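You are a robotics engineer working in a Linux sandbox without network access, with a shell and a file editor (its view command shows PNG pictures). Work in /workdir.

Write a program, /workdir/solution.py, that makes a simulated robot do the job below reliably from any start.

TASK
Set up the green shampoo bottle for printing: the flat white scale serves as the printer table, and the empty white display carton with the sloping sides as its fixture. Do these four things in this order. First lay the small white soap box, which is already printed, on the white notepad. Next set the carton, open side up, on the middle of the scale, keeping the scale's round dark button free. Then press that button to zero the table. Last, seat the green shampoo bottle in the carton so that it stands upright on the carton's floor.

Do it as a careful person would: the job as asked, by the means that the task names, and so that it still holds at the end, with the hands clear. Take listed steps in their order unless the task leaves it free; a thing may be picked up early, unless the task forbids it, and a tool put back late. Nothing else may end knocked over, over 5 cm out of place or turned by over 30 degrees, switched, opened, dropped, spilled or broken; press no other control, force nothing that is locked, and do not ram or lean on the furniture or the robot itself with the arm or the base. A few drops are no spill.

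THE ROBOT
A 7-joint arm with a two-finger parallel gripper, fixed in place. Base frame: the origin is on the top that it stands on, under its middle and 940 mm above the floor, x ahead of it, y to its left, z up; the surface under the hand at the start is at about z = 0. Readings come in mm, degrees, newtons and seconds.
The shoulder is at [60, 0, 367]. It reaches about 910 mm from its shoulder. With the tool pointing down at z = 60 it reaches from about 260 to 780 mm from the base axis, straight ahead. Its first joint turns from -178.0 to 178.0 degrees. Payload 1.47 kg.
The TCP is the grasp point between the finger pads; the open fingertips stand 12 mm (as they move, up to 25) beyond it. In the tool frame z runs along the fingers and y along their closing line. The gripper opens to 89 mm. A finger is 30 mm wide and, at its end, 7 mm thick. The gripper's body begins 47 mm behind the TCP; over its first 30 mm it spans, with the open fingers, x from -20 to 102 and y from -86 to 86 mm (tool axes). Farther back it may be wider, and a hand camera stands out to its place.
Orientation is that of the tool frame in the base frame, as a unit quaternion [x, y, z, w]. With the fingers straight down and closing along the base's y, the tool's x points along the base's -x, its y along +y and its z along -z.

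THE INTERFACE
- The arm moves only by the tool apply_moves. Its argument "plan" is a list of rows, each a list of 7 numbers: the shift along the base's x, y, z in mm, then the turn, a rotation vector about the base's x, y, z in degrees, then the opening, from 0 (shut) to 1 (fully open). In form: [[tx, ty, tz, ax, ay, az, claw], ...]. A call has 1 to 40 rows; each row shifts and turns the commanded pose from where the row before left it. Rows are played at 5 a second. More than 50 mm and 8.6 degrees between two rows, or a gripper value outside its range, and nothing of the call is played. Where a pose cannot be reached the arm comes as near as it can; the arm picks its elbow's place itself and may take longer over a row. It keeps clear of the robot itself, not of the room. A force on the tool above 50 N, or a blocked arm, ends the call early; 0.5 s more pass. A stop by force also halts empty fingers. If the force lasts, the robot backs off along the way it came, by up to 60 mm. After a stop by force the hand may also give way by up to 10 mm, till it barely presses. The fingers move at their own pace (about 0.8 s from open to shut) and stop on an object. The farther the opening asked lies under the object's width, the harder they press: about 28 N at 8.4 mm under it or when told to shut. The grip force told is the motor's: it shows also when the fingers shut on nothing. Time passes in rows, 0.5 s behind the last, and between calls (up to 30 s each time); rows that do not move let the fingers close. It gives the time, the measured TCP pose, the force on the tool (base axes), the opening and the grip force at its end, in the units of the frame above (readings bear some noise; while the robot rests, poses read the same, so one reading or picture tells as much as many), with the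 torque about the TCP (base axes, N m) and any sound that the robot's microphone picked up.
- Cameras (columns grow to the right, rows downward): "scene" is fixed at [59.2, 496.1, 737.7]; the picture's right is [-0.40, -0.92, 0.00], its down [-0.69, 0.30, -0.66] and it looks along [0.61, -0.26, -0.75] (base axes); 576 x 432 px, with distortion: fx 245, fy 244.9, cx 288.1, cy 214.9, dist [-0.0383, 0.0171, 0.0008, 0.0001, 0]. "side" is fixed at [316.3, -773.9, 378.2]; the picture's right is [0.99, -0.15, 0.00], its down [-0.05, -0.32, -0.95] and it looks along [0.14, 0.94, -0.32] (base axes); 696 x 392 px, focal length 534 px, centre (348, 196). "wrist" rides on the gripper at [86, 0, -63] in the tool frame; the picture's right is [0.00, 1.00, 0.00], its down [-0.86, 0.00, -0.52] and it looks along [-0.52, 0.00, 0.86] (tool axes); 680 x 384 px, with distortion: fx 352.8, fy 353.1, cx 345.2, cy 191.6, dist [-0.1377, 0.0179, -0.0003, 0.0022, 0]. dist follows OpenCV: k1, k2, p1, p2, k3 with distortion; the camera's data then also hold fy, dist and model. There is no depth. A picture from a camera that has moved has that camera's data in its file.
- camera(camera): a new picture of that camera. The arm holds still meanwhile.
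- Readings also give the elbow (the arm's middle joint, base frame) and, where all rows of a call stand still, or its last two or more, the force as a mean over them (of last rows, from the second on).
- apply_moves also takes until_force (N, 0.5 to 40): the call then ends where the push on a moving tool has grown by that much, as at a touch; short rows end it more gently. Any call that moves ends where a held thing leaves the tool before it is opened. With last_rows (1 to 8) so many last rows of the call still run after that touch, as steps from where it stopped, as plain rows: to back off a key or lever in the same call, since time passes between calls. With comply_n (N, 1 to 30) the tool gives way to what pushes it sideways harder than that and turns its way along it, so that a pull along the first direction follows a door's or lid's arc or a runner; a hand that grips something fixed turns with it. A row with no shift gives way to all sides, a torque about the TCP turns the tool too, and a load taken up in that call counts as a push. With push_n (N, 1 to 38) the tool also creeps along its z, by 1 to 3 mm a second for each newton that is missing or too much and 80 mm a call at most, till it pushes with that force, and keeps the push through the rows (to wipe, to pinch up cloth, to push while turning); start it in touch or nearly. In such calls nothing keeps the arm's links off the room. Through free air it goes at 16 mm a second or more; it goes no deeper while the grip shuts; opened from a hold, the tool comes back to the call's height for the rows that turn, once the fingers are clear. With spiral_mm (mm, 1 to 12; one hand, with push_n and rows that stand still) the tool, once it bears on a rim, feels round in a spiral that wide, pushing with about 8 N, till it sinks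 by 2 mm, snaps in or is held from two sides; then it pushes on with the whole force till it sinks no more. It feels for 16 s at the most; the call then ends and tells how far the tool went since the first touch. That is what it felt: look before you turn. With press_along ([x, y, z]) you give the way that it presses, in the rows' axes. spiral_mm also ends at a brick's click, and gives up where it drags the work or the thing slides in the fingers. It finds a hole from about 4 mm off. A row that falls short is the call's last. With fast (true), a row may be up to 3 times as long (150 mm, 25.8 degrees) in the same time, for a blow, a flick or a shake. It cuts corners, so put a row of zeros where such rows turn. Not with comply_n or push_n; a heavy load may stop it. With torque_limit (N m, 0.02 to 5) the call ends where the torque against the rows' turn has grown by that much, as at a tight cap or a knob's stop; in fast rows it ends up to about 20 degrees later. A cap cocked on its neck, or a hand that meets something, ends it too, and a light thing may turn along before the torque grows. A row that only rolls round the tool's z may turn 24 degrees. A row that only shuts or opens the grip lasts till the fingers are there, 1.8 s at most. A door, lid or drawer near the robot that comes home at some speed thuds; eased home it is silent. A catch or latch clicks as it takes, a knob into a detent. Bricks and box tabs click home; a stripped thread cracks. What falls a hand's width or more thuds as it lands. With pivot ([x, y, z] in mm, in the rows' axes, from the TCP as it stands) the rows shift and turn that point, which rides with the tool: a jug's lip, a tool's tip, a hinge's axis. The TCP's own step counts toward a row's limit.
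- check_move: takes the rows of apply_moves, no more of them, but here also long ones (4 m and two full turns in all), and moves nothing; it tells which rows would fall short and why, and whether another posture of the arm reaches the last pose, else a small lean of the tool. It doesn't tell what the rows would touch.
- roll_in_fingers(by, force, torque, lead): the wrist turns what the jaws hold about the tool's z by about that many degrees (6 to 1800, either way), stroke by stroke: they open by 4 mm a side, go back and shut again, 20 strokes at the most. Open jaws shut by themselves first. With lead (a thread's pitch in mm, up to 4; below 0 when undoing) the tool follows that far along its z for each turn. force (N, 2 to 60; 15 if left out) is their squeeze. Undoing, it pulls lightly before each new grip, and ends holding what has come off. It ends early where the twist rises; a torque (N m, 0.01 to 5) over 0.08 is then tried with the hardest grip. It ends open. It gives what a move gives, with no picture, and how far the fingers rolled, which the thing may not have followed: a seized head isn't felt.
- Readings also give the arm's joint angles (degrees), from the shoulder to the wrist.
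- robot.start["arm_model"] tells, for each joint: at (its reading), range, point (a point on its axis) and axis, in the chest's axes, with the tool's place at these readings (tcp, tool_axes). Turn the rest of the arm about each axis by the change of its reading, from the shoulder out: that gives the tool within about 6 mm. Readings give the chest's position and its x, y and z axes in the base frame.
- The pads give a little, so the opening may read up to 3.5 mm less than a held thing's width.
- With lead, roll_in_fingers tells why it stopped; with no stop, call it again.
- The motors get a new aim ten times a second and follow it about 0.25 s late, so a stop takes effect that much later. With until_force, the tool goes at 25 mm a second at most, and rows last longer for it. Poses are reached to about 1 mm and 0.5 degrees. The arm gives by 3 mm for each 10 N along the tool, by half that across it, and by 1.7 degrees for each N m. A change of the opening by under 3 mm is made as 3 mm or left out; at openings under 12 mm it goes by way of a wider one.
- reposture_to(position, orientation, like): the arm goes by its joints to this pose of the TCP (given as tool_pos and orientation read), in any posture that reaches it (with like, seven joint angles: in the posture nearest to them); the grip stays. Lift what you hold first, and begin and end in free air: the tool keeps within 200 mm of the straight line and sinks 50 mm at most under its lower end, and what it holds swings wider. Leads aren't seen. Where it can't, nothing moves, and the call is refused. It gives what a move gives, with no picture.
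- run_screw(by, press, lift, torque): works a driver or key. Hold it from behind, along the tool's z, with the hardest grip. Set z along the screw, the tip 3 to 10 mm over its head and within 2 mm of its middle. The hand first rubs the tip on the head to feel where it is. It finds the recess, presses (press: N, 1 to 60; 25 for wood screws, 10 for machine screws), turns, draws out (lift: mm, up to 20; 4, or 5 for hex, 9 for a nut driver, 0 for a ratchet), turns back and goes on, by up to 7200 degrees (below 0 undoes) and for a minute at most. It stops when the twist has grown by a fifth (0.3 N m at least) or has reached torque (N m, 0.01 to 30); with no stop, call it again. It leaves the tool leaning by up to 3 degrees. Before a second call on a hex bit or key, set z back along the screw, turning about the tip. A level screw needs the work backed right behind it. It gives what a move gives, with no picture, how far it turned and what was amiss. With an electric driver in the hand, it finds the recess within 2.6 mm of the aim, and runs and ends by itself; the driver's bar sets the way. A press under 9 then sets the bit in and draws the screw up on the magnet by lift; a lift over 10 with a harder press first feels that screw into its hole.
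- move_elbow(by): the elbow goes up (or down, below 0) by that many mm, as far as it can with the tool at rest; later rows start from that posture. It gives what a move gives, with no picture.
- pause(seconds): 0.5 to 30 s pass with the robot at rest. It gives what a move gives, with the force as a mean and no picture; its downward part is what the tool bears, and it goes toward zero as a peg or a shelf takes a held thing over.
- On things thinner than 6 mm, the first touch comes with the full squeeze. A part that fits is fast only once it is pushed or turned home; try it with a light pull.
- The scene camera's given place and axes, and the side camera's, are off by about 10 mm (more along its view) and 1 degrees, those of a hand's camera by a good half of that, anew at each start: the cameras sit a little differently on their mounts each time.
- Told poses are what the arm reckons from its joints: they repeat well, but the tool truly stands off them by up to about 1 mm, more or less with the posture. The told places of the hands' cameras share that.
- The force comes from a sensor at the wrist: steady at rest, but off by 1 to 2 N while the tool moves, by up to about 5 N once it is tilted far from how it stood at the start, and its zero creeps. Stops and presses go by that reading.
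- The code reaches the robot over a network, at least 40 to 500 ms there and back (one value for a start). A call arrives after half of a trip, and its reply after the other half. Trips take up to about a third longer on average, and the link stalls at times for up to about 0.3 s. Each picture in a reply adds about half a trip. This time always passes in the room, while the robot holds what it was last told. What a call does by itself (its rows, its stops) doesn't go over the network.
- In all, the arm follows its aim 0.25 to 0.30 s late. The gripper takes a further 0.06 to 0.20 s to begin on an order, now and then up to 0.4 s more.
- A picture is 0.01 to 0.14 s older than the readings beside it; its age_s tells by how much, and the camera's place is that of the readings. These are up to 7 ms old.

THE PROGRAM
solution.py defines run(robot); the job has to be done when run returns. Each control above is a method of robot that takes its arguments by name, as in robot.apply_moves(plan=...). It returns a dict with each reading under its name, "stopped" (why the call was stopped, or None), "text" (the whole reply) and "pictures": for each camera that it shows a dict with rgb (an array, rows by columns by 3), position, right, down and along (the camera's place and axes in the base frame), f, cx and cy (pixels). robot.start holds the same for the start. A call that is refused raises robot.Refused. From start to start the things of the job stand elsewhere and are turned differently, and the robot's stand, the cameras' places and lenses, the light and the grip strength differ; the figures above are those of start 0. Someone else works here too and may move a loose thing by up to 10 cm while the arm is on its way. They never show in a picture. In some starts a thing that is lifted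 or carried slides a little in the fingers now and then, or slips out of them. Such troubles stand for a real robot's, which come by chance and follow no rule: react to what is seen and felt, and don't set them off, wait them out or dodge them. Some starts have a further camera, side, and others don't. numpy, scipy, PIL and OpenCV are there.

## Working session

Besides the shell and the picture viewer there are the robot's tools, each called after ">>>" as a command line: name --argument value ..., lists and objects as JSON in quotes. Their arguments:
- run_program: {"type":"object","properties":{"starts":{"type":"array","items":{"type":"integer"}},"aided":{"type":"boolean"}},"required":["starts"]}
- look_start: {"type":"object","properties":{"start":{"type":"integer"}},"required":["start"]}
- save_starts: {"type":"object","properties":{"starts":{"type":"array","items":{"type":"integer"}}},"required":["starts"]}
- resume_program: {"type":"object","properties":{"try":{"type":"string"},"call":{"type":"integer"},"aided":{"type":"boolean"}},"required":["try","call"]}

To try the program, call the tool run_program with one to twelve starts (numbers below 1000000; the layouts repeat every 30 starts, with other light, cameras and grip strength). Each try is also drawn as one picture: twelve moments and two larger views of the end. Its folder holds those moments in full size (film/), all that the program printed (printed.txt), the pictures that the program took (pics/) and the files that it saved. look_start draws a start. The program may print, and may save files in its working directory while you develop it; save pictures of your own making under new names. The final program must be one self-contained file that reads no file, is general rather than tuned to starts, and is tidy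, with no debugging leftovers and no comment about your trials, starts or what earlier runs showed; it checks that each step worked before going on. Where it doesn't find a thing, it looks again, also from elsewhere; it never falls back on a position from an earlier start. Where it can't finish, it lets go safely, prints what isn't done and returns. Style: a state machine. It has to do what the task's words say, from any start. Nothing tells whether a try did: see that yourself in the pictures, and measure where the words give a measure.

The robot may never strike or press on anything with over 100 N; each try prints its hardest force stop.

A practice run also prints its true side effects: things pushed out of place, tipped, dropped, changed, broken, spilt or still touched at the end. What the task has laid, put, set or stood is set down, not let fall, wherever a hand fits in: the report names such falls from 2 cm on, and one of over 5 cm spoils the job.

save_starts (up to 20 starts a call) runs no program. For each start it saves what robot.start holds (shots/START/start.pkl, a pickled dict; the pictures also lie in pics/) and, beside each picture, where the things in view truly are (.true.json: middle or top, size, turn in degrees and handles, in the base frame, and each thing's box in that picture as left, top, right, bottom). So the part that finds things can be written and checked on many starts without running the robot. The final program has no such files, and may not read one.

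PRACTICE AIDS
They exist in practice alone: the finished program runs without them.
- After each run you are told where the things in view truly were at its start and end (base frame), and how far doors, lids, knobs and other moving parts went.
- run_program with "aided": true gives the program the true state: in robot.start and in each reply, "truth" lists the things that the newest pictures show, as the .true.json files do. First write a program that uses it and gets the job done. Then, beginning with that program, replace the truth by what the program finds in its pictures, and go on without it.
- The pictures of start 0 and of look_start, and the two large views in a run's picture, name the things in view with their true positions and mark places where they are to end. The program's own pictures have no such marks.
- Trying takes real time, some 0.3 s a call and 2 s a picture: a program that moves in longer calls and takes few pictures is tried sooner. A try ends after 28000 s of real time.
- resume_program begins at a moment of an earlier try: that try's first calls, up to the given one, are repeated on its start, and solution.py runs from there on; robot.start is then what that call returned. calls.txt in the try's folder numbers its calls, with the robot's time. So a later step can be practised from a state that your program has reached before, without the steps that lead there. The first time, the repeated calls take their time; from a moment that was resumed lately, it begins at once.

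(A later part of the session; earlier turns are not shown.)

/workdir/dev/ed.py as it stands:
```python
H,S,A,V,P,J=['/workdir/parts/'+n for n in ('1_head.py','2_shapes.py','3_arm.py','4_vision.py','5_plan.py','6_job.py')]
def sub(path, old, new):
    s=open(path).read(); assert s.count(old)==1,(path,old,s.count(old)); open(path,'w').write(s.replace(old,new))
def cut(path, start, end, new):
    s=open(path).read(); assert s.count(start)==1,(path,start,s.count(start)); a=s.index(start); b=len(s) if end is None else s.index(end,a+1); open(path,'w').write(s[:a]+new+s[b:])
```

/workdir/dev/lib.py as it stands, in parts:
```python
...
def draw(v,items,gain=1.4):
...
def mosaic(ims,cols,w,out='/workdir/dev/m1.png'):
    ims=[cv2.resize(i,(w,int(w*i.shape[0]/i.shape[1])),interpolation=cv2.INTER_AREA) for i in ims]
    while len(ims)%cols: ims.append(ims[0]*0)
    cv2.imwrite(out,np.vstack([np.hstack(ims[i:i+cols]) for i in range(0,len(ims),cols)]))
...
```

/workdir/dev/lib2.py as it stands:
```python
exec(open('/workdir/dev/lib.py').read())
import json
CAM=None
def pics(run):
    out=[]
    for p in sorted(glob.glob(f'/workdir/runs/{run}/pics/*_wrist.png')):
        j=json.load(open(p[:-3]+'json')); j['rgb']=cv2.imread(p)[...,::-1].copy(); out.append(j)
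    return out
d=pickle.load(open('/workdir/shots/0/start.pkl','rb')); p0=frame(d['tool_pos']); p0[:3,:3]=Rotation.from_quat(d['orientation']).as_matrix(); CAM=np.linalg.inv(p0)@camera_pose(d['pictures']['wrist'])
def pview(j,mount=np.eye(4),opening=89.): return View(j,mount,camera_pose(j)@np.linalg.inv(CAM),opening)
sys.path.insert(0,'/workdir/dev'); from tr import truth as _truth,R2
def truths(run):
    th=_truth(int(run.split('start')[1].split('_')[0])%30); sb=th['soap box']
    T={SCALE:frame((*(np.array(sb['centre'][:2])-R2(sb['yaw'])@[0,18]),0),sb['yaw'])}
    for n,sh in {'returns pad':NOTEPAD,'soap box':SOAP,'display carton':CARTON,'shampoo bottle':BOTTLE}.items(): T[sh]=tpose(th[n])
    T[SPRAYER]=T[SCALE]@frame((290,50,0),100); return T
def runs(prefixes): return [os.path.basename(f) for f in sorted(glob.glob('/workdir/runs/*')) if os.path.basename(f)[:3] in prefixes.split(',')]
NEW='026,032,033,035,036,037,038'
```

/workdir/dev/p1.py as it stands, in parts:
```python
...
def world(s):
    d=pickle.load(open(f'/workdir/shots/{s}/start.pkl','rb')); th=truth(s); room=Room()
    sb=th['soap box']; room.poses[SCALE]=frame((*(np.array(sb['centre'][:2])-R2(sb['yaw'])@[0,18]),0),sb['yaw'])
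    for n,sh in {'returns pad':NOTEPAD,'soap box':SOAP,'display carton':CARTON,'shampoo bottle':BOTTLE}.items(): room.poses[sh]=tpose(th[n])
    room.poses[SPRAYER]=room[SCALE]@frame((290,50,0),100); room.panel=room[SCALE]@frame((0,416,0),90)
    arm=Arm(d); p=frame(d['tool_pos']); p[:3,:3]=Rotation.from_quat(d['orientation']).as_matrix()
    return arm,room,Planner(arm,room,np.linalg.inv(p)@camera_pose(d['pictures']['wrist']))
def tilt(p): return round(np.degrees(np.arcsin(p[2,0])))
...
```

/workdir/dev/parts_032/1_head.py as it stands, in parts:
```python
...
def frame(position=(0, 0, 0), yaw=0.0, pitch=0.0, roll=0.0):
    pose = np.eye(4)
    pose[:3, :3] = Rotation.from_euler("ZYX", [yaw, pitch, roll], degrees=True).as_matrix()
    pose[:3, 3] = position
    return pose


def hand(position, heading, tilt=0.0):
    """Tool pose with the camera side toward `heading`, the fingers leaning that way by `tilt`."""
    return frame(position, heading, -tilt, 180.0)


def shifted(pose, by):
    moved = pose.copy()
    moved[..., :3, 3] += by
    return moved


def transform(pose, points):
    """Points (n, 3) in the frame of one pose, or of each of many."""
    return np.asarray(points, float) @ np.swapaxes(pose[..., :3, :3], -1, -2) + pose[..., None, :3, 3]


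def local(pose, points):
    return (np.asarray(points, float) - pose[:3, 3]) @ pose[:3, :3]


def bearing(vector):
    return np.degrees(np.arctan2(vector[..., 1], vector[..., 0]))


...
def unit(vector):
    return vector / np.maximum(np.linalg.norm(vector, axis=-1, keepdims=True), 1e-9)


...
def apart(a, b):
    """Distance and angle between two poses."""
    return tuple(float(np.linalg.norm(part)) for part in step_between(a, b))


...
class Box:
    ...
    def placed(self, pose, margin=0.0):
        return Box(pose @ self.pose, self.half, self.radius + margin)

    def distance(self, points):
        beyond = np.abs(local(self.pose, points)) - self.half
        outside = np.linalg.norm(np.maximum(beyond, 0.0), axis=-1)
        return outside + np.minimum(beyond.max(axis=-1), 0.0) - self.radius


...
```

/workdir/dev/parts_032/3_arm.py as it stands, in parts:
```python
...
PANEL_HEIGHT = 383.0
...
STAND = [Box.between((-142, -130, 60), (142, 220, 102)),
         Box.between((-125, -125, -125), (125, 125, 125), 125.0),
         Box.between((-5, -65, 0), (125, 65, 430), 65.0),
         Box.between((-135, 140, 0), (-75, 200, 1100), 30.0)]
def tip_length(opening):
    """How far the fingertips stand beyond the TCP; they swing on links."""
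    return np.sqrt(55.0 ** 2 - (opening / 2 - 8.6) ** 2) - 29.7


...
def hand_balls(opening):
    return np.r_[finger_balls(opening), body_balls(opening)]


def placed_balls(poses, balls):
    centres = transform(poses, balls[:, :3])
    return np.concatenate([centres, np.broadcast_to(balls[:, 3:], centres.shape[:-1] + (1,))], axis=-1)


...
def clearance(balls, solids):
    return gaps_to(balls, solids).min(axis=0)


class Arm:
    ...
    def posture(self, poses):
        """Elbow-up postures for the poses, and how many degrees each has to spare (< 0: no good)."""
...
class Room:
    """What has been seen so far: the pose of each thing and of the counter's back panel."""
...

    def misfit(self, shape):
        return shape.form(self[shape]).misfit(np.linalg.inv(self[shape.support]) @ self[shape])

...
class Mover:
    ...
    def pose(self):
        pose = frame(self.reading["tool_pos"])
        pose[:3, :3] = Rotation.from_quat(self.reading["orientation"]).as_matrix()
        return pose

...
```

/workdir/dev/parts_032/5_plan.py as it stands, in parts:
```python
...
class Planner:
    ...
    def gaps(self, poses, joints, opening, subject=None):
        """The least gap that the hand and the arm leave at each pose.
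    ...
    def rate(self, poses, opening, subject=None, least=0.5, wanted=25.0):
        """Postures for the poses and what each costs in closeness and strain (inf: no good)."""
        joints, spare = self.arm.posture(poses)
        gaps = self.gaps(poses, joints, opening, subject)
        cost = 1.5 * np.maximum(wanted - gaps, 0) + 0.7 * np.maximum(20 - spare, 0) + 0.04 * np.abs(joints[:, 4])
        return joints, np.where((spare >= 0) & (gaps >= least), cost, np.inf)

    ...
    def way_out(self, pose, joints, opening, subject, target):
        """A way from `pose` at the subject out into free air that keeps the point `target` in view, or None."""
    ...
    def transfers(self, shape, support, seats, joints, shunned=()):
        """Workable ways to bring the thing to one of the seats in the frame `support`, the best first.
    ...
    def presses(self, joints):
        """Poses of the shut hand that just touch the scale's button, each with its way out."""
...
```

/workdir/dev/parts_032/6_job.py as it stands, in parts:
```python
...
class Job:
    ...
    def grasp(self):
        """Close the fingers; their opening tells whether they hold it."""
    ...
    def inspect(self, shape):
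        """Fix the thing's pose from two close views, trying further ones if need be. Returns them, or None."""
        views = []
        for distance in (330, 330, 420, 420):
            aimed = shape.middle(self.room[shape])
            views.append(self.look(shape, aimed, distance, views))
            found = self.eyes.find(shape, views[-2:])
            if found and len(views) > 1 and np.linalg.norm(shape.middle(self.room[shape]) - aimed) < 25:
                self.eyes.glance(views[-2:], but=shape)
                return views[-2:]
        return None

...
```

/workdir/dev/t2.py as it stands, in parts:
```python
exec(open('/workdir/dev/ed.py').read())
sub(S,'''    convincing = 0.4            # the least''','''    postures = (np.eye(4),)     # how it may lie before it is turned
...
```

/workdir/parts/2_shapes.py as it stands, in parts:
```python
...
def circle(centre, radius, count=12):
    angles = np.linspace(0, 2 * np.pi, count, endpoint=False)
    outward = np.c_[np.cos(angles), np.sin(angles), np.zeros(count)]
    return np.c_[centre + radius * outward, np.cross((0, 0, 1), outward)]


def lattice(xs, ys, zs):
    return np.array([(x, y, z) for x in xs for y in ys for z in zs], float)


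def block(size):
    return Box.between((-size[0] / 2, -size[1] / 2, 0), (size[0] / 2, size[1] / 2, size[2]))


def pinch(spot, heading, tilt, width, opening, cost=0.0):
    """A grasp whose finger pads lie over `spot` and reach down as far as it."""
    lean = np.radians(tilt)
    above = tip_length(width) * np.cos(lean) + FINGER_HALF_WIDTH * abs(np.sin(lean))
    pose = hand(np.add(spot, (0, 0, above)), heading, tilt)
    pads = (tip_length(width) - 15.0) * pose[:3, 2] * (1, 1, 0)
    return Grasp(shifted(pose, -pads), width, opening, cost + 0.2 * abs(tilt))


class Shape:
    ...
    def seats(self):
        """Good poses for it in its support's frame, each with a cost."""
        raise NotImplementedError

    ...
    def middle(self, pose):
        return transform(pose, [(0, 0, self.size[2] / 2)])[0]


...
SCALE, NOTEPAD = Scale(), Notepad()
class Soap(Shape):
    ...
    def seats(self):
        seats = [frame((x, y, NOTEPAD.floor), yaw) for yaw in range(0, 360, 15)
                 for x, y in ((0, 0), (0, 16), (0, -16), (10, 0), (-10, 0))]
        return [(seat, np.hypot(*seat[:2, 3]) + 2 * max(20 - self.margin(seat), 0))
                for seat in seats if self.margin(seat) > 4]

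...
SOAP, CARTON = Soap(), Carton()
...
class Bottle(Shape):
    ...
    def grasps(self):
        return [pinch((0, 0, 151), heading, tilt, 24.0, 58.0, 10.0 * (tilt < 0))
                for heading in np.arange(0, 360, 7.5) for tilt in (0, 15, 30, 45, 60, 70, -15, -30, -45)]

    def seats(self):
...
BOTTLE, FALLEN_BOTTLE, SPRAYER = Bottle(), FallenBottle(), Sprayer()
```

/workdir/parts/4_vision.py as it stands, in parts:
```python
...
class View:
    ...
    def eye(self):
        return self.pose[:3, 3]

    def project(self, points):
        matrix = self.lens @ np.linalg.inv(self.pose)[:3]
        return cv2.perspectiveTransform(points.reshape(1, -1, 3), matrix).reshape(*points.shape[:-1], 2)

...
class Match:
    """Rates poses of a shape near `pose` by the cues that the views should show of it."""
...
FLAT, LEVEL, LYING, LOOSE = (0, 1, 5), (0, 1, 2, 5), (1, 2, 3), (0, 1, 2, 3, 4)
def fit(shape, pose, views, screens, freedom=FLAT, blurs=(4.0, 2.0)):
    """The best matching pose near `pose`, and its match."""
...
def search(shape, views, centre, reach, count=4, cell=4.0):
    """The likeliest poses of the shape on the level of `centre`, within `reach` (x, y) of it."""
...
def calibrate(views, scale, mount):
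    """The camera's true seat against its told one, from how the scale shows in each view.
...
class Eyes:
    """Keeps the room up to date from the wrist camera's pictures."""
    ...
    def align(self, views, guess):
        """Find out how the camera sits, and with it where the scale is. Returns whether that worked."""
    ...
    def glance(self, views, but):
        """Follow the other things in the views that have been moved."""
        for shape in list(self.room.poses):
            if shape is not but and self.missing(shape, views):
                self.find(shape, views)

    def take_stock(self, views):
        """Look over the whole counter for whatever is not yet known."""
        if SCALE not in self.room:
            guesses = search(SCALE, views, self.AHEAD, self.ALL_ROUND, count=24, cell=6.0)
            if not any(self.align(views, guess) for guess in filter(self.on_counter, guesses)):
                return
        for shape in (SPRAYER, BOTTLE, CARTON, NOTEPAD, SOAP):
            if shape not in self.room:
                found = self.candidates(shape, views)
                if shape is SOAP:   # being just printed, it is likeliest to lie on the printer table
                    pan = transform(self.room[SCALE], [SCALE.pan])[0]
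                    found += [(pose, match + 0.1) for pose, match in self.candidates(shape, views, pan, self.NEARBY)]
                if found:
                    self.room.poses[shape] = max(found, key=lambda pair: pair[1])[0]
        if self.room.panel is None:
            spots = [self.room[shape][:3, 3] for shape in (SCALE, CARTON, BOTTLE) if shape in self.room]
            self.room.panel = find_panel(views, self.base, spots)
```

>>> run_program --starts '[962837,636146,413642,402538]'

```text
start 962837: the program ran to its end; ended at 385 s after 186 calls; force stops 0; side effects: none; picture: runs/045_start962837/film.png
truly, at the start (base frame, mm): soap box middle [529.0, -390.0, 35.0], turned -45.0 degrees; returns pad middle [141.0, -341.0, 3.0], turned 147.0 degrees; display carton middle [604.0, -103.0, 48.0], turned -157.0 degrees; kitchen scale pan top [529.0, -390.0, 18.0], turned -45.0 degrees; kitchen scale tare button middle [494.0, -503.0, 19.0], slid to -0.0 (shut 0.0, open 2.0); shampoo bottle middle [670.0, -301.0, 91.0], turned -139.0 degrees; kitchen scale middle [516.0, -403.0, 9.0], turned -45.0 degrees
truly, at the end (base frame, mm): soap box middle [141.0, -341.0, 23.0], turned -123.0 degrees; returns pad middle [141.0, -342.0, 3.0], turned 147.0 degrees; display carton middle [530.0, -388.0, 65.0], turned -135.0 degrees; kitchen scale pan top [529.0, -390.0, 18.0], turned -45.0 degrees; kitchen scale tare button middle [494.0, -503.0, 19.0], slid to -0.0 (shut 0.0, open 2.0); shampoo bottle middle [531.0, -387.0, 112.0], turned -176.0 degrees; display carton top [530.0, -388.0, 21.0], turned -135.0 degrees
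truly, parts that move: kitchen scale tare button slides from 0 (shut) to 2 (open) mm: -0 at the start, -0 to 1.5 on the way, -0 at the end; spray bottle trigger turns from 0 (shut) to 20 (open) degrees: -0 at the start, -0 to -0 on the way, -0 at the end
CARRY: stopped in row 5: the held thing left the tool; the commanded pose is now the measured one
Done.

start 636146: the program ran to its end; ended at 424 s after 200 calls; force stops 0; side effects: none; picture: runs/045_start636146/film.png
truly, at the start (base frame, mm): soap box middle [500.0, 148.0, 35.0], turned 0.0 degrees; returns pad middle [288.0, -92.0, 3.0], turned -13.0 degrees; display carton middle [321.0, 432.0, 48.0], turned 172.0 degrees; kitchen scale pan top [500.0, 148.0, 18.0], turned 0.0 degrees; kitchen scale tare button middle [555.0, 44.0, 19.0], slid to -0.0 (shut 0.0, open 2.0); shampoo bottle middle [603.0, 523.0, 91.0], turned 176.0 degrees; kitchen scale middle [500.0, 130.0, 9.0], turned 0.0 degrees; sponge middle [695.0, 95.0, 16.0]; spray bottle trigger middle [796.0, 144.0, 225.0], turned to -0.0 degrees (shut 0.0, open 20.0); spray bottle middle [790.0, 180.0, 135.0], turned 100.0 degrees
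truly, at the end (base frame, mm): soap box middle [288.0, -93.0, 23.0], turned -103.0 degrees; returns pad middle [288.0, -92.0, 3.0], turned -13.0 degrees; display carton middle [501.0, 147.0, 66.0], turned 90.0 degrees; kitchen scale pan top [500.0, 148.0, 18.0], turned 0.0 degrees; kitchen scale tare button middle [555.0, 44.0, 19.0], slid to -0.0 (shut 0.0, open 2.0); shampoo bottle middle [603.0, 523.0, 91.0], turned 176.0 degrees; display carton top [501.0, 147.0, 21.0], turned 90.0 degrees
truly, parts that move: kitchen scale tare button slides from 0 (shut) to 2 (open) mm: -0 at the start, -0 to 1.6 on the way, -0 at the end; spray bottle trigger turns from 0 (shut) to 20 (open) degrees: -0 at the start, -0 to -0 on the way, -0 at the end
PLAN: no way to bring the shampoo bottle to the carton
PLAN: no way to bring the shampoo bottle to the carton
PLAN: no way to bring the shampoo bottle to the carton
Not done: seat the shampoo bottle in the carton.

start 413642: the program ran to its end; ended at 343 s after 162 calls; force stops 0; side effects: none; picture: runs/045_start413642/film.png
truly, at the start (base frame, mm): soap box middle [450.0, 148.0, 35.0], turned 0.0 degrees; returns pad middle [254.0, 148.0, 3.0], turned 119.0 degrees; display carton middle [261.0, 408.0, 48.0], turned 8.0 degrees; kitchen scale pan top [450.0, 148.0, 18.0], turned 0.0 degrees; kitchen scale tare button middle [505.0, 44.0, 19.0], slid to -0.0 (shut 0.0, open 2.0); shampoo bottle middle [568.0, 355.0, 91.0], turned -1.0 degrees; display carton top [261.0, 408.0, 3.0], turned 8.0 degrees; black cloth mask pack middle [42.0, 366.0, 27.0], turned 99.0 degrees; pink and green mask pack middle [45.0, 410.0, 22.0], turned -164.0 degrees; kids mask pack middle [78.0, 387.0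, 6.0], turned 166.0 degrees; kids mask pack middle [-102.0, 432.0, 45.0], turned 116.0 degrees; kids mask pack middle [-149.0, 412.0, 67.0], turned -173.0 degrees; black cloth mask pack middle [-136.0, 403.0, 31.0], turned 148.0 degrees; kids mask pack middle [-156.0, 438.0, 57.0], turned 179.0 degrees
truly, at the end (base frame, mm): soap box middle [254.0, 148.0, 23.0], turned 28.0 degrees; returns pad middle [254.0, 148.0, 3.0], turned 119.0 degrees; display carton middle [447.0, 147.0, 65.0], turned 90.0 degrees; kitchen scale pan top [450.0, 148.0, 18.0], turned 0.0 degrees; kitchen scale tare button middle [505.0, 44.0, 19.0], slid to -0.0 (shut 0.0, open 2.0); shampoo bottle middle [448.0, 146.0, 112.0], turned 29.0 degrees; display carton top [447.0, 147.0, 21.0], turned 90.0 degrees; spray bottle trigger middle [746.0, 144.0, 225.0], turned to -0.0 degrees (shut 0.0, open 20.0)
truly, parts that move: kitchen scale tare button slides from 0 (shut) to 2 (open) mm: -0 at the start, -0 to 1.6 on the way, -0 at the end; spray bottle trigger turns from 0 (shut) to 20 (open) degrees: -0 at the start, -0 to -0 on the way, -0 at the end
Done.

start 402538: the program ran to its end; ended at 413 s after 194 calls; force stops 0; side effects: none; picture: runs/045_start402538/film.png
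truly, at the start (base frame, mm): soap box middle [529.0, -178.0, 35.0], turned -45.0 degrees; returns pad middle [218.0, 134.0, 3.0], turned 30.0 degrees; display carton middle [758.0, 26.0, 48.0], turned -129.0 degrees; kitchen scale pan top [529.0, -178.0, 18.0], turned -45.0 degrees; kitchen scale tare button middle [494.0, -290.0, 19.0], slid to -0.0 (shut 0.0, open 2.0); shampoo bottle middle [769.0, -206.0, 91.0], turned -12.0 degrees; display carton top [758.0, 26.0, 3.0], turned -129.0 degrees; black cloth mask pack middle [394.0, 264.0, 27.0], turned 54.0 degrees; kids mask pack middle [435.0, 254.0, 6.0], turned 121.0 degrees; kitchen scale middle [516.0, -191.0, 9.0], turned -45.0 degrees; pink and green mask pack middle [428.0, 294.0, 22.0], turned 151.0 degrees
truly, at the end (base frame, mm): soap box middle [218.0, 136.0, 23.0], turned 30.0 degrees; returns pad middle [218.0, 135.0, 3.0], turned 30.0 degrees; display carton middle [528.0, -177.0, 65.0], turned 45.0 degrees; kitchen scale pan top [529.0, -178.0, 18.0], turned -45.0 degrees; kitchen scale tare button middle [494.0, -290.0, 19.0], slid to -0.0 (shut 0.0, open 2.0); shampoo bottle middle [527.0, -180.0, 112.0], turned -52.0 degrees; display carton top [528.0, -177.0, 21.0], turned 45.0 degrees
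truly, parts that move: kitchen scale tare button slides from 0 (shut) to 2 (open) mm: -0 at the start, -0 to 1.5 on the way, -0 at the end; spray bottle trigger turns from 0 (shut) to 20 (open) degrees: -0 at the start, -0 to -0 on the way, -0 at the end
CARRY: stopped in row 23: the held thing left the tool; the commanded pose is now the measured one
Done.
```

```bash
cd /workdir && cat dev/p1.py | head -40; cat > dev/h2.py <<'E'
exec(open('/workdir/dev/lib2.py').read())
for run in ('045_start636146','040_start640856'):
    P=pics(run); T=truths(run); print(run,len(P))
    views=[pview(j) for j in P[1:11]]
    ey=Eyes(None,Room(),np.array([60.,0,0])); ey.take_stock(views)
    for sh,p in ey.room.poses.items(): print('  ',sh,p[:3,3].round(),round(bearing(p[:3,0])),T[sh][:3,3].round())
    pn=ey.room.panel; print('  panel',None if pn is None else (pn[:3,3].round(),bearing(pn[:3,0]),local(pn,T[BOTTLE][:3,3]),local(pn,T[SCALE][:3,3])))
    pickle.dump(({str(k):v for k,v in ey.room.poses.items()},pn,ey.mount),open(f'/workdir/dev/room_{run}.pkl','wb'))
    if run.startswith('045'):
        ims=[]
        for v in views:
            im=draw(v,[(s,p,(0,255,255)) for s,p in ey.room.poses.items() if local(v.pose,p[:3,3])[2]>20])
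            if pn is not None:
                for h in (0,PANEL_HEIGHT):
                    pts=transform(pn,lattice([0],np.linspace(-700,700,60),[h])); pts=pts[local(v.pose,pts)[:,2]>30]
                    for u in v.project(pts) if len(pts) else []:
                        if np.abs(u).max()<3000: cv2.circle(im,(int(u[0]),int(u[1])),2,(0,0,255),-1)
            ims.append(im)
        mosaic(ims,3,600)
E
python dev/h2.py
```

```text
exec(open('/workdir/dev/lib.py').read())
sys.path.insert(0,'/workdir/dev'); from tr import truth,R2
def world(s):
    d=pickle.load(open(f'/workdir/shots/{s}/start.pkl','rb')); th=truth(s); room=Room()
    sb=th['soap box']; room.poses[SCALE]=frame((*(np.array(sb['centre'][:2])-R2(sb['yaw'])@[0,18]),0),sb['yaw'])
    for n,sh in {'returns pad':NOTEPAD,'soap box':SOAP,'display carton':CARTON,'shampoo bottle':BOTTLE}.items(): room.poses[sh]=tpose(th[n])
    room.poses[SPRAYER]=room[SCALE]@frame((290,50,0),100); room.panel=room[SCALE]@frame((0,416,0),90)
    arm=Arm(d); p=frame(d['tool_pos']); p[:3,:3]=Rotation.from_quat(d['orientation']).as_matrix()
    return arm,room,Planner(arm,room,np.linalg.inv(p)@camera_pose(d['pictures']['wrist']))
def tilt(p): return round(np.degrees(np.arcsin(p[2,0])))
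if __name__=='__main__':
  for s in eval(sys.argv[1]):
    arm,room,pl=world(s); q=arm.posture(hand((450,0,400),0,20)[None])[0][0]; o=f'{s:2d}'
    for sh in (SOAP,CARTON,BOTTLE):
        t0=time.time(); seats=sh.seats()
        if sh is CARTON: seats=[(st,c+10*(room[SCALE]@st)[:3,1]@unit(room[BOTTLE][:3,3]-room[SCALE][:3,3])) for st,c in seats]
        tr=next(pl.transfers(sh,room[sh.support],seats,q),None)
        if tr is None: o+=f' | {sh} NONE {time.time()-t0:.0f}s'; continue
        st,en=room[sh]@tr.grasp.pose,room[sh.support]@tr.seat@tr.grasp.pose; (a,b),sp=arm.posture(np.array([st,en])); g=pl.gaps(np.array([st,en]),np.array([a,b]),tr.grasp.opening,sh)
        w=np.array(next(pl.carry_ways(sh,tr.grasp,st,a,en)))@np.linalg.inv(tr.grasp.pose)
        o+=f' | {sh.name[:4]} {time.time()-t0:.0f}s t{tilt(tr.grasp.pose)} gap{g.round()} sp{sp.round()} h{w[:,2,3].max():.0f}'
        if sh is SOAP: o+=f' m{SOAP.margin(tr.seat):.0f}'
        if sh is CARTON: o+=f' y{bearing(tr.seat[:3,0]):.0f}'
        room.poses[sh]=room[sh.support]@tr.seat
        wo=pl.way_out(en,b,tr.grasp.release,sh,sh.middle(room[sh]))
        if wo is None: o+=' NOWAYOUT'
        assert room.misfit(sh)<1,(sh,room.misfit(sh))
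        assert apart(room.settled(sh,room[sh]),room[sh])[0]<.1
        if sh is CARTON:
            pr=next(pl.presses(q),None); o+=' press '+('NONE' if pr is None else str(tilt(pr[0])))
    print(o,flush=True)
045_start636146 57
  panel None
040_start640856 46
   scale [501. 130.   0.] 0 [500. 130.   0.]
   spray bottle [792. 182.   0.] 103 [790. 180.   0.]
   shampoo bottle [604. 523.   0.] 0 [603. 523.   0.]
   carton [323. 434.   0.] 172 [321. 432.   0.]
   notepad [290. -91.   0.] -13 [288. -92.   0.]
   soap box [501. 148.  18.] 0 [500. 148.  18.]
  panel (array([ 60., 546.,   0.]), np.float64(89.99999999999999), array([ -23., -543.,    0.]), array([-416., -440.,    0.]))
```

View /workdir/dev/m1.png

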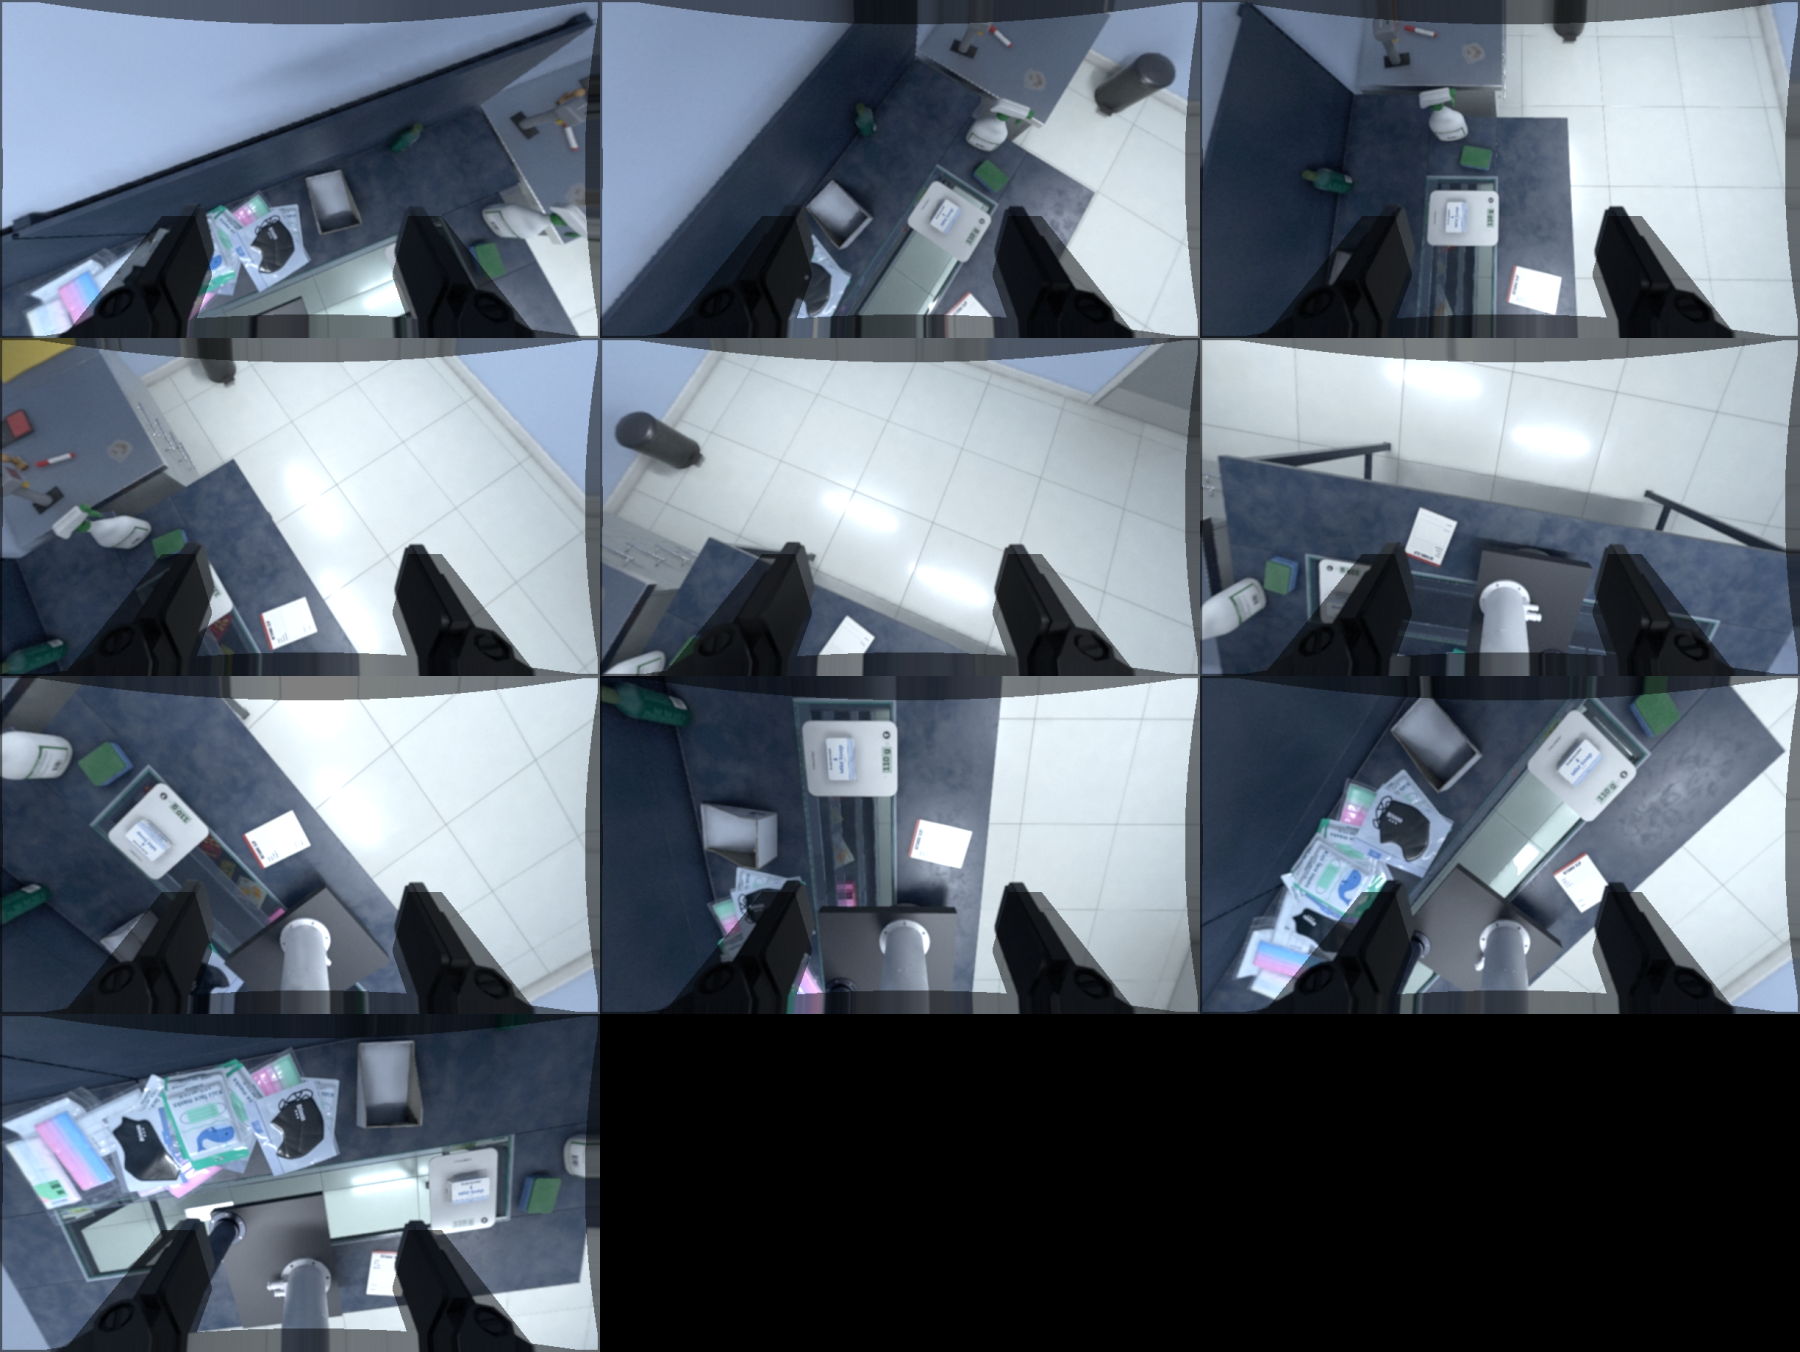

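```bash
cd /workdir && cat > dev/h3.py <<'E'
exec(open('/workdir/dev/lib2.py').read())
run='045_start636146'
P=pics(run); T=truths(run)
print(P[1]['f'],P[1]['cx'],P[1]['cy'],P[1]['dist'],P[1]['rgb'].shape)
for sl in (slice(1,11),slice(11,23)):
    views=[pview(j) for j in P[sl]]
    gs=search(SCALE,views,Eyes.AHEAD,Eyes.ALL_ROUND,count=24,cell=6.0)
    print([(i,np.round(apart(g,T[SCALE]))) for i,g in enumerate(gs) if apart(g,T[SCALE])[0]<60])
    for k,v in enumerate(views):
        if Match(SCALE,T[SCALE],[v],STAND).cover>.65:
            g=search(SCALE,[v],T[SCALE][:3,3],(24,24),count=1,cell=3.)[0]; p,m=fit(SCALE,g,[v],STAND,LEVEL,blurs=(3.,1.5,.8)); print('  ',k,(p[:3,3]-T[SCALE][:3,3]).round(),round(bearing(p[:3,0])),round(m,2))
    r=calibrate(views,T[SCALE],np.eye(4)); print('from truth',r and (r[0][:3,3],Rotation.from_matrix(r[0][:3,:3]).as_rotvec(degrees=True),r[1][:3,3],Match(SCALE,r[1],views,STAND)(r[1][None],1.8)))
views=[pview(j) for j in P[11:23]]
ey=Eyes(None,Room(),np.array([60.,0,0])); ey.take_stock(views)
for sh,p in ey.room.poses.items(): print('  ',sh,p[:3,3].round(),round(bearing(p[:3,0])),T[sh][:3,3].round())
pn=ey.room.panel; print('  panel',None if pn is None else (pn[:3,3].round(),bearing(pn[:3,0]),local(pn,T[BOTTLE][:3,3]),local(pn,T[SCALE][:3,3])))
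print(ey.mount)
pickle.dump(({str(k):v for k,v in ey.room.poses.items()},pn,ey.mount),open(f'/workdir/dev/room_{run}.pkl','wb'))
E
python dev/h3.py; awk '{print $1,$2,$4}' runs/045_start636146/calls.txt | head -80 | tr '\n' ';'
```

```text
352.8 345.2 191.6 [-0.1377, 0.0179, -0.0003, 0.0022, 0] (384, 680, 3)
[(0, array([  6., 177.]))]
   1 [ 13.   4. -10.] 0 0.78
   2 [16. -5. -9.] 0 0.86
   6 [  3. -11. -17.] 0 0.9
   7 [  7.  -7. -16.] 0 0.88
   8 [  7.  -1. -13.] 0 0.83
   9 [-5. 12.  2.] -1 0.68
from truth (array([ -0.87,   5.12, -14.45]), array([-0.47, -0.25, -0.45]), array([499.84, 128.77,   0.  ]), array([0.78]))
[(0, array([18.,  3.]))]
   2 [18.  1. -9.] -1 0.84
   3 [ 19. -10.  -2.] -1 0.82
   8 [ 11. -10. -14.] -1 0.82
   9 [ 11.  -2. -13.] 0 0.84
   10 [  8.   3. -14.] 0 0.64
from truth (array([ -1.27,   3.16, -13.3 ]), array([-0.66, -0.18, -0.46]), array([499.79, 128.13,   0.  ]), array([0.75]))
   scale [500. 128.   0.] 0 [500. 130.   0.]
   spray bottle [789. 179.   0.] -78 [790. 180.   0.]
   shampoo bottle [603. 520.   0.] 0 [603. 523.   0.]
   carton [322. 433.   0.] 173 [321. 432.   0.]
   notepad [288. -92.   0.] -13 [288. -92.   0.]
   soap box [500. 146.  18.] 0 [500. 148.  18.]
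  panel (array([ 60., 544.,   0.]), np.float64(89.99999999999999), array([ -21., -543.,    0.]), array([-414., -440.,    0.]))
[[  1.     0.01  -0.    -1.28]
 [ -0.01   1.     0.01   3.45]
 [  0.    -0.01   1.   -13.13]
 [  0.     0.     0.     1.  ]]
1 2.5 apply_moves;2 2.8 check_move;3 8.3 apply_moves;4 12.5 reposture_to;5 12.6 camera;6 12.7 check_move;7 14.8 apply_moves;8 14.8 camera;9 15.1 check_move;10 17.1 apply_moves;11 18.6 reposture_to;12 18.7 camera;13 18.9 check_move;14 21.1 apply_moves;15 21.2 camera;16 21.4 check_move;17 23.4 apply_moves;18 25.0 reposture_to;19 25.1 camera;20 25.2 check_move;21 27.1 apply_moves;22 27.2 camera;23 27.4 check_move;24 29.6 apply_moves;25 29.7 camera;26 29.9 check_move;27 32.2 apply_moves;28 33.8 reposture_to;29 33.9 camera;30 34.0 check_move;31 36.3 apply_moves;32 36.4 camera;33 36.6 check_move;34 38.8 apply_moves;35 40.5 reposture_to;36 40.6 camera;37 70.7 check_move;38 72.8 apply_moves;39 72.9 camera;40 73.1 check_move;41 75.1 apply_moves;42 75.2 camera;43 75.4 check_move;44 77.4 apply_moves;45 78.9 reposture_to;46 79.0 camera;47 79.2 check_move;48 81.2 apply_moves;49 81.3 camera;50 81.5 check_move;51 83.5 apply_moves;52 85.0 reposture_to;53 85.0 camera;54 85.2 check_move;55 87.3 apply_moves;56 87.4 camera;57 87.6 check_move;58 89.2 apply_moves;59 89.3 camera;60 89.5 check_move;61 91.1 apply_moves;62 91.2 camera;63 91.4 check_move;64 93.5 apply_moves;65 93.5 camera;66 93.8 check_move;67 95.8 apply_moves;68 97.3 reposture_to;69 97.4 camera;70 97.6 check_move;71 99.6 apply_moves;72 99.7 camera;73 99.9 check_move;74 101.5 apply_moves;75 103.0 reposture_to;76 103.1 camera;77 133.2 check_move;78 137.0 apply_moves;79 138.6 reposture_to;80 138.7 camera;
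```

```bash
cd /workdir && cat > dev/h4.py <<'E'
exec(open('/workdir/dev/p1.py').read().split('if __name__')[0])
arm,room,pl=world(26); q=arm.posture(hand((450,0,400),0,20)[None])[0][0]
room.poses[SOAP]=room[NOTEPAD]@frame((0,0,6),90); room.poses[CARTON]=room[SCALE]@frame(SCALE.pan,90)
for d in (30,26,24,23,22,21,20,19,18,16):
    room.poses[BOTTLE]=frame((603,546-d,0)); here=room[BOTTLE]; sh=BOTTLE
    grasps=[g for g in sh.grasps() if clearance(placed_balls(g.pose,hand_balls(g.opening)),sh.solids)>=4.]
    starts=here@np.array([g.pose for g in grasps]); J,c=pl.rate(starts,58.,sh); j,sp=arm.posture(starts); g=pl.gaps(starts,j,58.,sh)
    ok=np.flatnonzero(sp>=0); best=ok[np.argsort(-g[ok])[:4]]
    t=time.time(); tr=next(pl.transfers(sh,room[CARTON],sh.seats(),q),None)
    print(d,'ok',np.isfinite(c).sum(),[(round(bearing(starts[i][:3,0])),tilt(grasps[i].pose),round(g[i],1),round(sp[i])) for i in best], tr and (round(bearing(tr.grasp.pose[:3,0])),tilt(tr.grasp.pose)),round(time.time()-t))
    for i in np.argsort(c)[:3]:
        if np.isfinite(c[i]): print('      way out',round(bearing(starts[i][:3,0])),tilt(grasps[i].pose),pl.way_out(starts[i],J[i],58.,sh,sh.middle(here)) is not None)
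E
python dev/h4.py
```

```text
30 ok 27 [(90, 70, np.float64(12.5), 41), (90, 60, np.float64(11.3), 39), (-90, -45, np.float64(10.1), 32), (-90, -30, np.float64(9.9), 36)] (90, 60) 2
      way out 90 70 True
      way out 90 60 True
      way out -90 -30 True
26 ok 12 [(90, 70, np.float64(8.5), 42), (90, 60, np.float64(7.3), 38), (-90, -45, np.float64(6.1), 32), (-90, -30, np.float64(5.9), 36)] (90, 60) 2
      way out 90 70 True
      way out 90 60 True
      way out -90 -30 True
24 ok 8 [(90, 70, np.float64(6.5), 42), (90, 60, np.float64(5.3), 38), (-90, -45, np.float64(4.1), 32), (-90, -30, np.float64(3.9), 36)] (90, 60) 2
      way out 90 70 True
      way out 90 60 True
      way out -90 -30 True
23 ok 6 [(90, 70, np.float64(5.5), 42), (90, 60, np.float64(4.3), 38), (-90, -45, np.float64(3.1), 32), (-90, -30, np.float64(2.9), 36)] (90, 60) 2
      way out 90 70 True
      way out 90 60 True
      way out -90 -30 True
22 ok 4 [(90, 70, np.float64(4.5), 42), (90, 60, np.float64(3.3), 38), (-90, -45, np.float64(2.1), 32), (-90, -30, np.float64(1.9), 36)] (90, 70) 13
      way out 90 70 True
      way out 90 60 True
      way out -90 -30 True
21 ok 4 [(90, 70, np.float64(3.5), 42), (90, 60, np.float64(2.3), 38), (-90, -45, np.float64(1.1), 32), (-90, -30, np.float64(0.9), 36)] None 38
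      way out 90 70 True
      way out 90 60 True
      way out -90 -30 True
20 ok 2 [(90, 70, np.float64(2.5), 42), (90, 60, np.float64(1.3), 38), (-90, -45, np.float64(0.1), 32), (-90, -30, np.float64(-0.1), 36)] None 20
      way out 90 70 True
      way out 90 60 True
19 ok 1 [(90, 70, np.float64(1.5), 42), (90, 60, np.float64(0.3), 38), (-90, -45, np.float64(-0.9), 32), (-90, -30, np.float64(-1.1), 36)] None 10
      way out 90 70 True
18 ok 0 [(90, 70, np.float64(0.5), 42), (90, 60, np.float64(-0.7), 38), (-90, -45, np.float64(-1.9), 32), (-90, -30, np.float64(-2.1), 36)] None 0
16 ok 0 [(90, 70, np.float64(-1.5), 43), (90, 60, np.float64(-2.7), 38), (-90, -45, np.float64(-3.9), 32), (-90, -30, np.float64(-4.1), 35)] None 0
```

```bash
cd /workdir && python - <<'E'
exec(open('dev/ed.py').read())
sub(S,'''def pinch(spot, heading, tilt, width, opening, cost=0.0):
    """A grasp whose finger pads lie over `spot` and reach down as far as it."""''','''def pinch(spot, heading, tilt, width, opening, cost=0.0, bite=15.0):
    """A grasp whose finger pads lie over `spot`, `bite` from their tips, and reach down as far as it."""''')
sub(S,"pads = (tip_length(width) - 15.0) * pose","pads = (tip_length(width) - bite) * pose")
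sub(S,'''        return [pinch((0, 0, 151), heading, tilt, 24.0, 58.0, 10.0 * (tilt < 0))
                for heading in np.arange(0, 360, 7.5) for tilt in (0, 15, 30, 45, 60, 70, -15, -30, -45)]
''','''        """By the cap; the short bite is for when there is no room behind it."""
        kinds = [(tilt, 10.0 * (tilt < 0), 15.0) for tilt in (0, 15, 30, 45, 60, 70, -15, -30, -45)]
        kinds += [(tilt, 12.0, 9.0) for tilt in (45, 60, 70)]
        return [pinch((0, 0, 151), heading, tilt, 24.0, 58.0, cost, bite)
                for heading in np.arange(0, 360, 7.5) for tilt, cost, bite in kinds]
''')
sub(A,'''    def misfit(self, shape):
        return shape.form''','''    def mend_panel(self, shape):
        """If the thing seems to stand a little way in the panel, the panel is farther off than it looked."""
        if self.panel is not None:
            overlap = local(self.panel, shape.middle(self[shape]))[0] + min(shape.size[:2]) / 2
            if 0.0 < overlap < 14.0:
                self.panel = self.panel @ frame((overlap, 0, 0))

    def misfit(self, shape):
        return shape.form''')
sub(J,'''                self.eyes.glance(views[-2:], but=shape)
''','''                self.room.mend_panel(shape)
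                self.eyes.glance(views[-2:], but=shape)
''')
sub(V,'''            if not any(self.align(views, guess) for guess in filter(self.on_counter, guesses)):
''','''            guesses = [guess @ frame(yaw=turn) for guess in filter(self.on_counter, guesses) for turn in (0, 180)]
            if not any(self.align(views, guess) for guess in guesses):
''')
E
sed -i 's/tr and (round(bearing(tr.grasp.pose\[:3,0\])),tilt(tr.grasp.pose))/tr and (round(bearing(tr.grasp.pose[:3,0])),tilt(tr.grasp.pose),round(tr.grasp.cost))/; /for i in np.argsort(c)\[:3\]/,$d' dev/h4.py; python dev/h4.py | sed 's/np.float64//g'; cat dev/p2.py | head -40
```

```text
30 ok 50 [(90, 70, (18.1), 41), (90, 60, (16.5), 39), (83, 70, (13.9), 36), (98, 70, (13.9), 43)] (90, 60, 12) 2
26 ok 31 [(90, 70, (14.1), 41), (90, 60, (12.5), 39), (83, 70, (9.9), 37), (98, 70, (9.9), 42)] (90, 60, 12) 2
24 ok 18 [(90, 70, (12.1), 41), (90, 60, (10.5), 39), (83, 70, (7.9), 37), (98, 70, (7.9), 42)] (90, 60, 12) 2
23 ok 16 [(90, 70, (11.1), 41), (90, 60, (9.5), 39), (83, 70, (6.9), 37), (98, 70, (6.9), 42)] (90, 60, 12) 2
22 ok 12 [(90, 70, (10.1), 42), (90, 60, (8.5), 38), (83, 70, (5.9), 37), (98, 70, (5.9), 42)] (90, 70, 14) 10
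21 ok 12 [(90, 70, (9.1), 42), (90, 60, (7.5), 38), (83, 70, (4.9), 37), (98, 70, (4.9), 41)] (90, 60, 24) 19
20 ok 8 [(90, 70, (8.1), 42), (90, 60, (6.5), 38), (83, 70, (3.9), 37), (98, 70, (3.9), 41)] (90, 60, 24) 17
19 ok 7 [(90, 70, (7.1), 42), (90, 60, (5.5), 38), (83, 70, (2.9), 37), (98, 70, (2.9), 41)] (90, 60, 24) 10
18 ok 4 [(90, 70, (6.1), 42), (90, 60, (4.5), 38), (83, 70, (1.9), 37), (98, 70, (1.9), 41)] (90, 60, 24) 1
16 ok 2 [(90, 70, (4.1), 42), (90, 60, (2.5), 38), (83, 70, (-0.1), 37), (98, 70, (-0.1), 41)] (90, 70, 26) 7
exec(open('/workdir/dev/p1.py').read().split("if __name__")[0])
arm,room,pl=world(6); print(room[BOTTLE][:3,3],room[CARTON][:3,3])
room.poses[CARTON]=room[SCALE]@CARTON.seats()[0][0]; room.poses[SOAP]=room[NOTEPAD]@frame((0,0,6))
G=BOTTLE.grasps(); P=room[BOTTLE]@np.array([g.pose for g in G]); j,sp=arm.posture(P); g=pl.gaps(P,j,58,BOTTLE); ob=room.obstacles(BOTTLE)
gf=clearance(placed_balls(P,finger_balls(58)),ob); gb=clearance(placed_balls(P,body_balls(58)),ob); gl=clearance(arm.link_balls(j),ob)
for i in np.argsort(-g)[:8]:
    print(round(bearing(P[i,:3,0])),tilt(P[i]),'spare',sp[i].round(),'gap',g[i].round(1),gf[i].round(1),gb[i].round(1),gl[i].round(1),j[i].round(),'own',clearance(placed_balls(G[i].pose, hand_balls(58)), BOTTLE.solids).round(1))
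    clear=shifted(P[i],48*unit(-P[i][:3,2]+(0,0,1))); print('   ',pl.simulate(j[i],[P[i],clear],58,BOTTLE), pl.way_out(P[i],j[i],58,BOTTLE,BOTTLE.middle(room[BOTTLE])) is not None)
```

```bash
cd /workdir && cat > dev/p5.py <<'E'
exec(open('/workdir/dev/p1.py').read().split('if __name__')[0])
from multiprocessing import Pool
def foot(sh,p):
    if sh is BOTTLE: return transform(p,circle((0,0,0),25,12)[:,:3])
    return transform(p,lattice(np.linspace(-.5,.5,7)*sh.size[0],np.linspace(-.5,.5,7)*sh.size[1],[0]))
def free(room,sh,p):
    f=foot(sh,p)+(0,0,3)
    if local(room.panel,f)[:,0].max()>1: return False
    for o in (SCALE,NOTEPAD,CARTON,BOTTLE,SPRAYER):
        if o is sh: continue
        q=room[o].copy(); q[2,3]=0
        if block((*o.size[:2],10)).placed(q).distance(f).min()<2: return False
    return True
def one(a):
    s,seed=a; rng=np.random.default_rng(1000*s+seed); arm,room,pl=world(s); q=arm.posture(hand((450,0,400),0,20)[None])[0][0]; o=f'{s:2d}/{seed}'
    if seed:
      for sh in (CARTON,BOTTLE):
        for _ in range(50):
            an=rng.uniform(0,2*np.pi); p=shifted(room[sh],rng.uniform(30,100)*np.array([np.cos(an),np.sin(an),0]))
            if sh is CARTON: p=p@frame(yaw=rng.uniform(-15,15))
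            if free(room,sh,p): room.poses[sh]=p; break
    room.panel=room.panel@frame((rng.uniform(-6,2),0,0),rng.uniform(-.3,.3))
    for sh in list(room.poses): room.poses[sh]=shifted(room[sh],np.r_[rng.normal(0,1.5,2),0])
    if rng.random()<.5: room.poses[SPRAYER]=room[SPRAYER]@frame(yaw=180)
    for sh in (SOAP,CARTON,BOTTLE):
        room.mend_panel(sh)
        t0=time.time(); seats=sh.seats()
        if sh is CARTON: seats=[(st,c+15*(room[SCALE]@st)[:3,1]@unit(room[BOTTLE][:3,3]-room[SCALE][:3,3])) for st,c in seats]
        tr=next(pl.transfers(sh,room[sh.support],seats,q),None)
        if tr is None:
            p=room[sh]; o+=f' | {sh} NONE {time.time()-t0:.0f}s r{np.hypot(*(p[:2,3]-(60,0))):.0f} panel{local(room.panel,p[:3,3])[0]:.0f} spr{np.linalg.norm(p[:2,3]-room[SPRAYER][:2,3]):.0f} cb{np.linalg.norm(room[CARTON][:2,3]-room[BOTTLE][:2,3]):.0f}'
            pickle.dump(({str(k):v for k,v in room.poses.items()},room.panel),open(f'/workdir/dev/fail_{s}_{seed}_{sh.name[:4]}.pkl','wb'))
            room.poses[sh]=room[sh.support]@seats[0][0]; continue
        o+=f' | {sh.name[:4]} {time.time()-t0:.0f}s t{tilt(tr.grasp.pose)} c{tr.grasp.cost:.0f}'
        room.poses[sh]=room[sh.support]@tr.seat
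        if sh is CARTON:
            pr=next(pl.presses(q),None); o+=' press '+('NONE' if pr is None else str(tilt(pr[0])))
    return o
if __name__=='__main__':
    with Pool(2) as p:
        for l in p.imap(one,[(s,k) for k in eval(sys.argv[1]) for s in range(30) if s!=10]): print(l,flush=True)
E
export OMP_NUM_THREADS=1; time python dev/p5.py "range(5)" > dev/o1.txt; wc -l dev/o1.txt; grep NONE dev/o1.txt; grep -E " [0-9]{2}s" dev/o1.txt | grep -v NONE
```

```text
145 dev/o1.txt
 9/1 | soap 1s t-15 c3 | cart 1s t-15 c3 press 0 | shampoo bottle NONE 73s r762 panel-277 spr98 cb269
20/1 | soap 1s t-15 c3 | cart 1s t-15 c5 press 0 | shampoo bottle NONE 0s r895 panel-97 spr270 cb433
22/1 | soap 1s t-15 c3 | cart 1s t-15 c4 press 0 | shampoo bottle NONE 0s r760 panel-278 spr97 cb351
 5/2 | soap 10s t-15 c3 | cart 1s t-15 c3 press 0 | sham 2s t30 c6
 6/4 | soap 2s t-15 c3 | cart 1s t-15 c6 press -12 | sham 31s t60 c24
real	7m12.963s
user	14m14.409s
sys	0m0.490s
```

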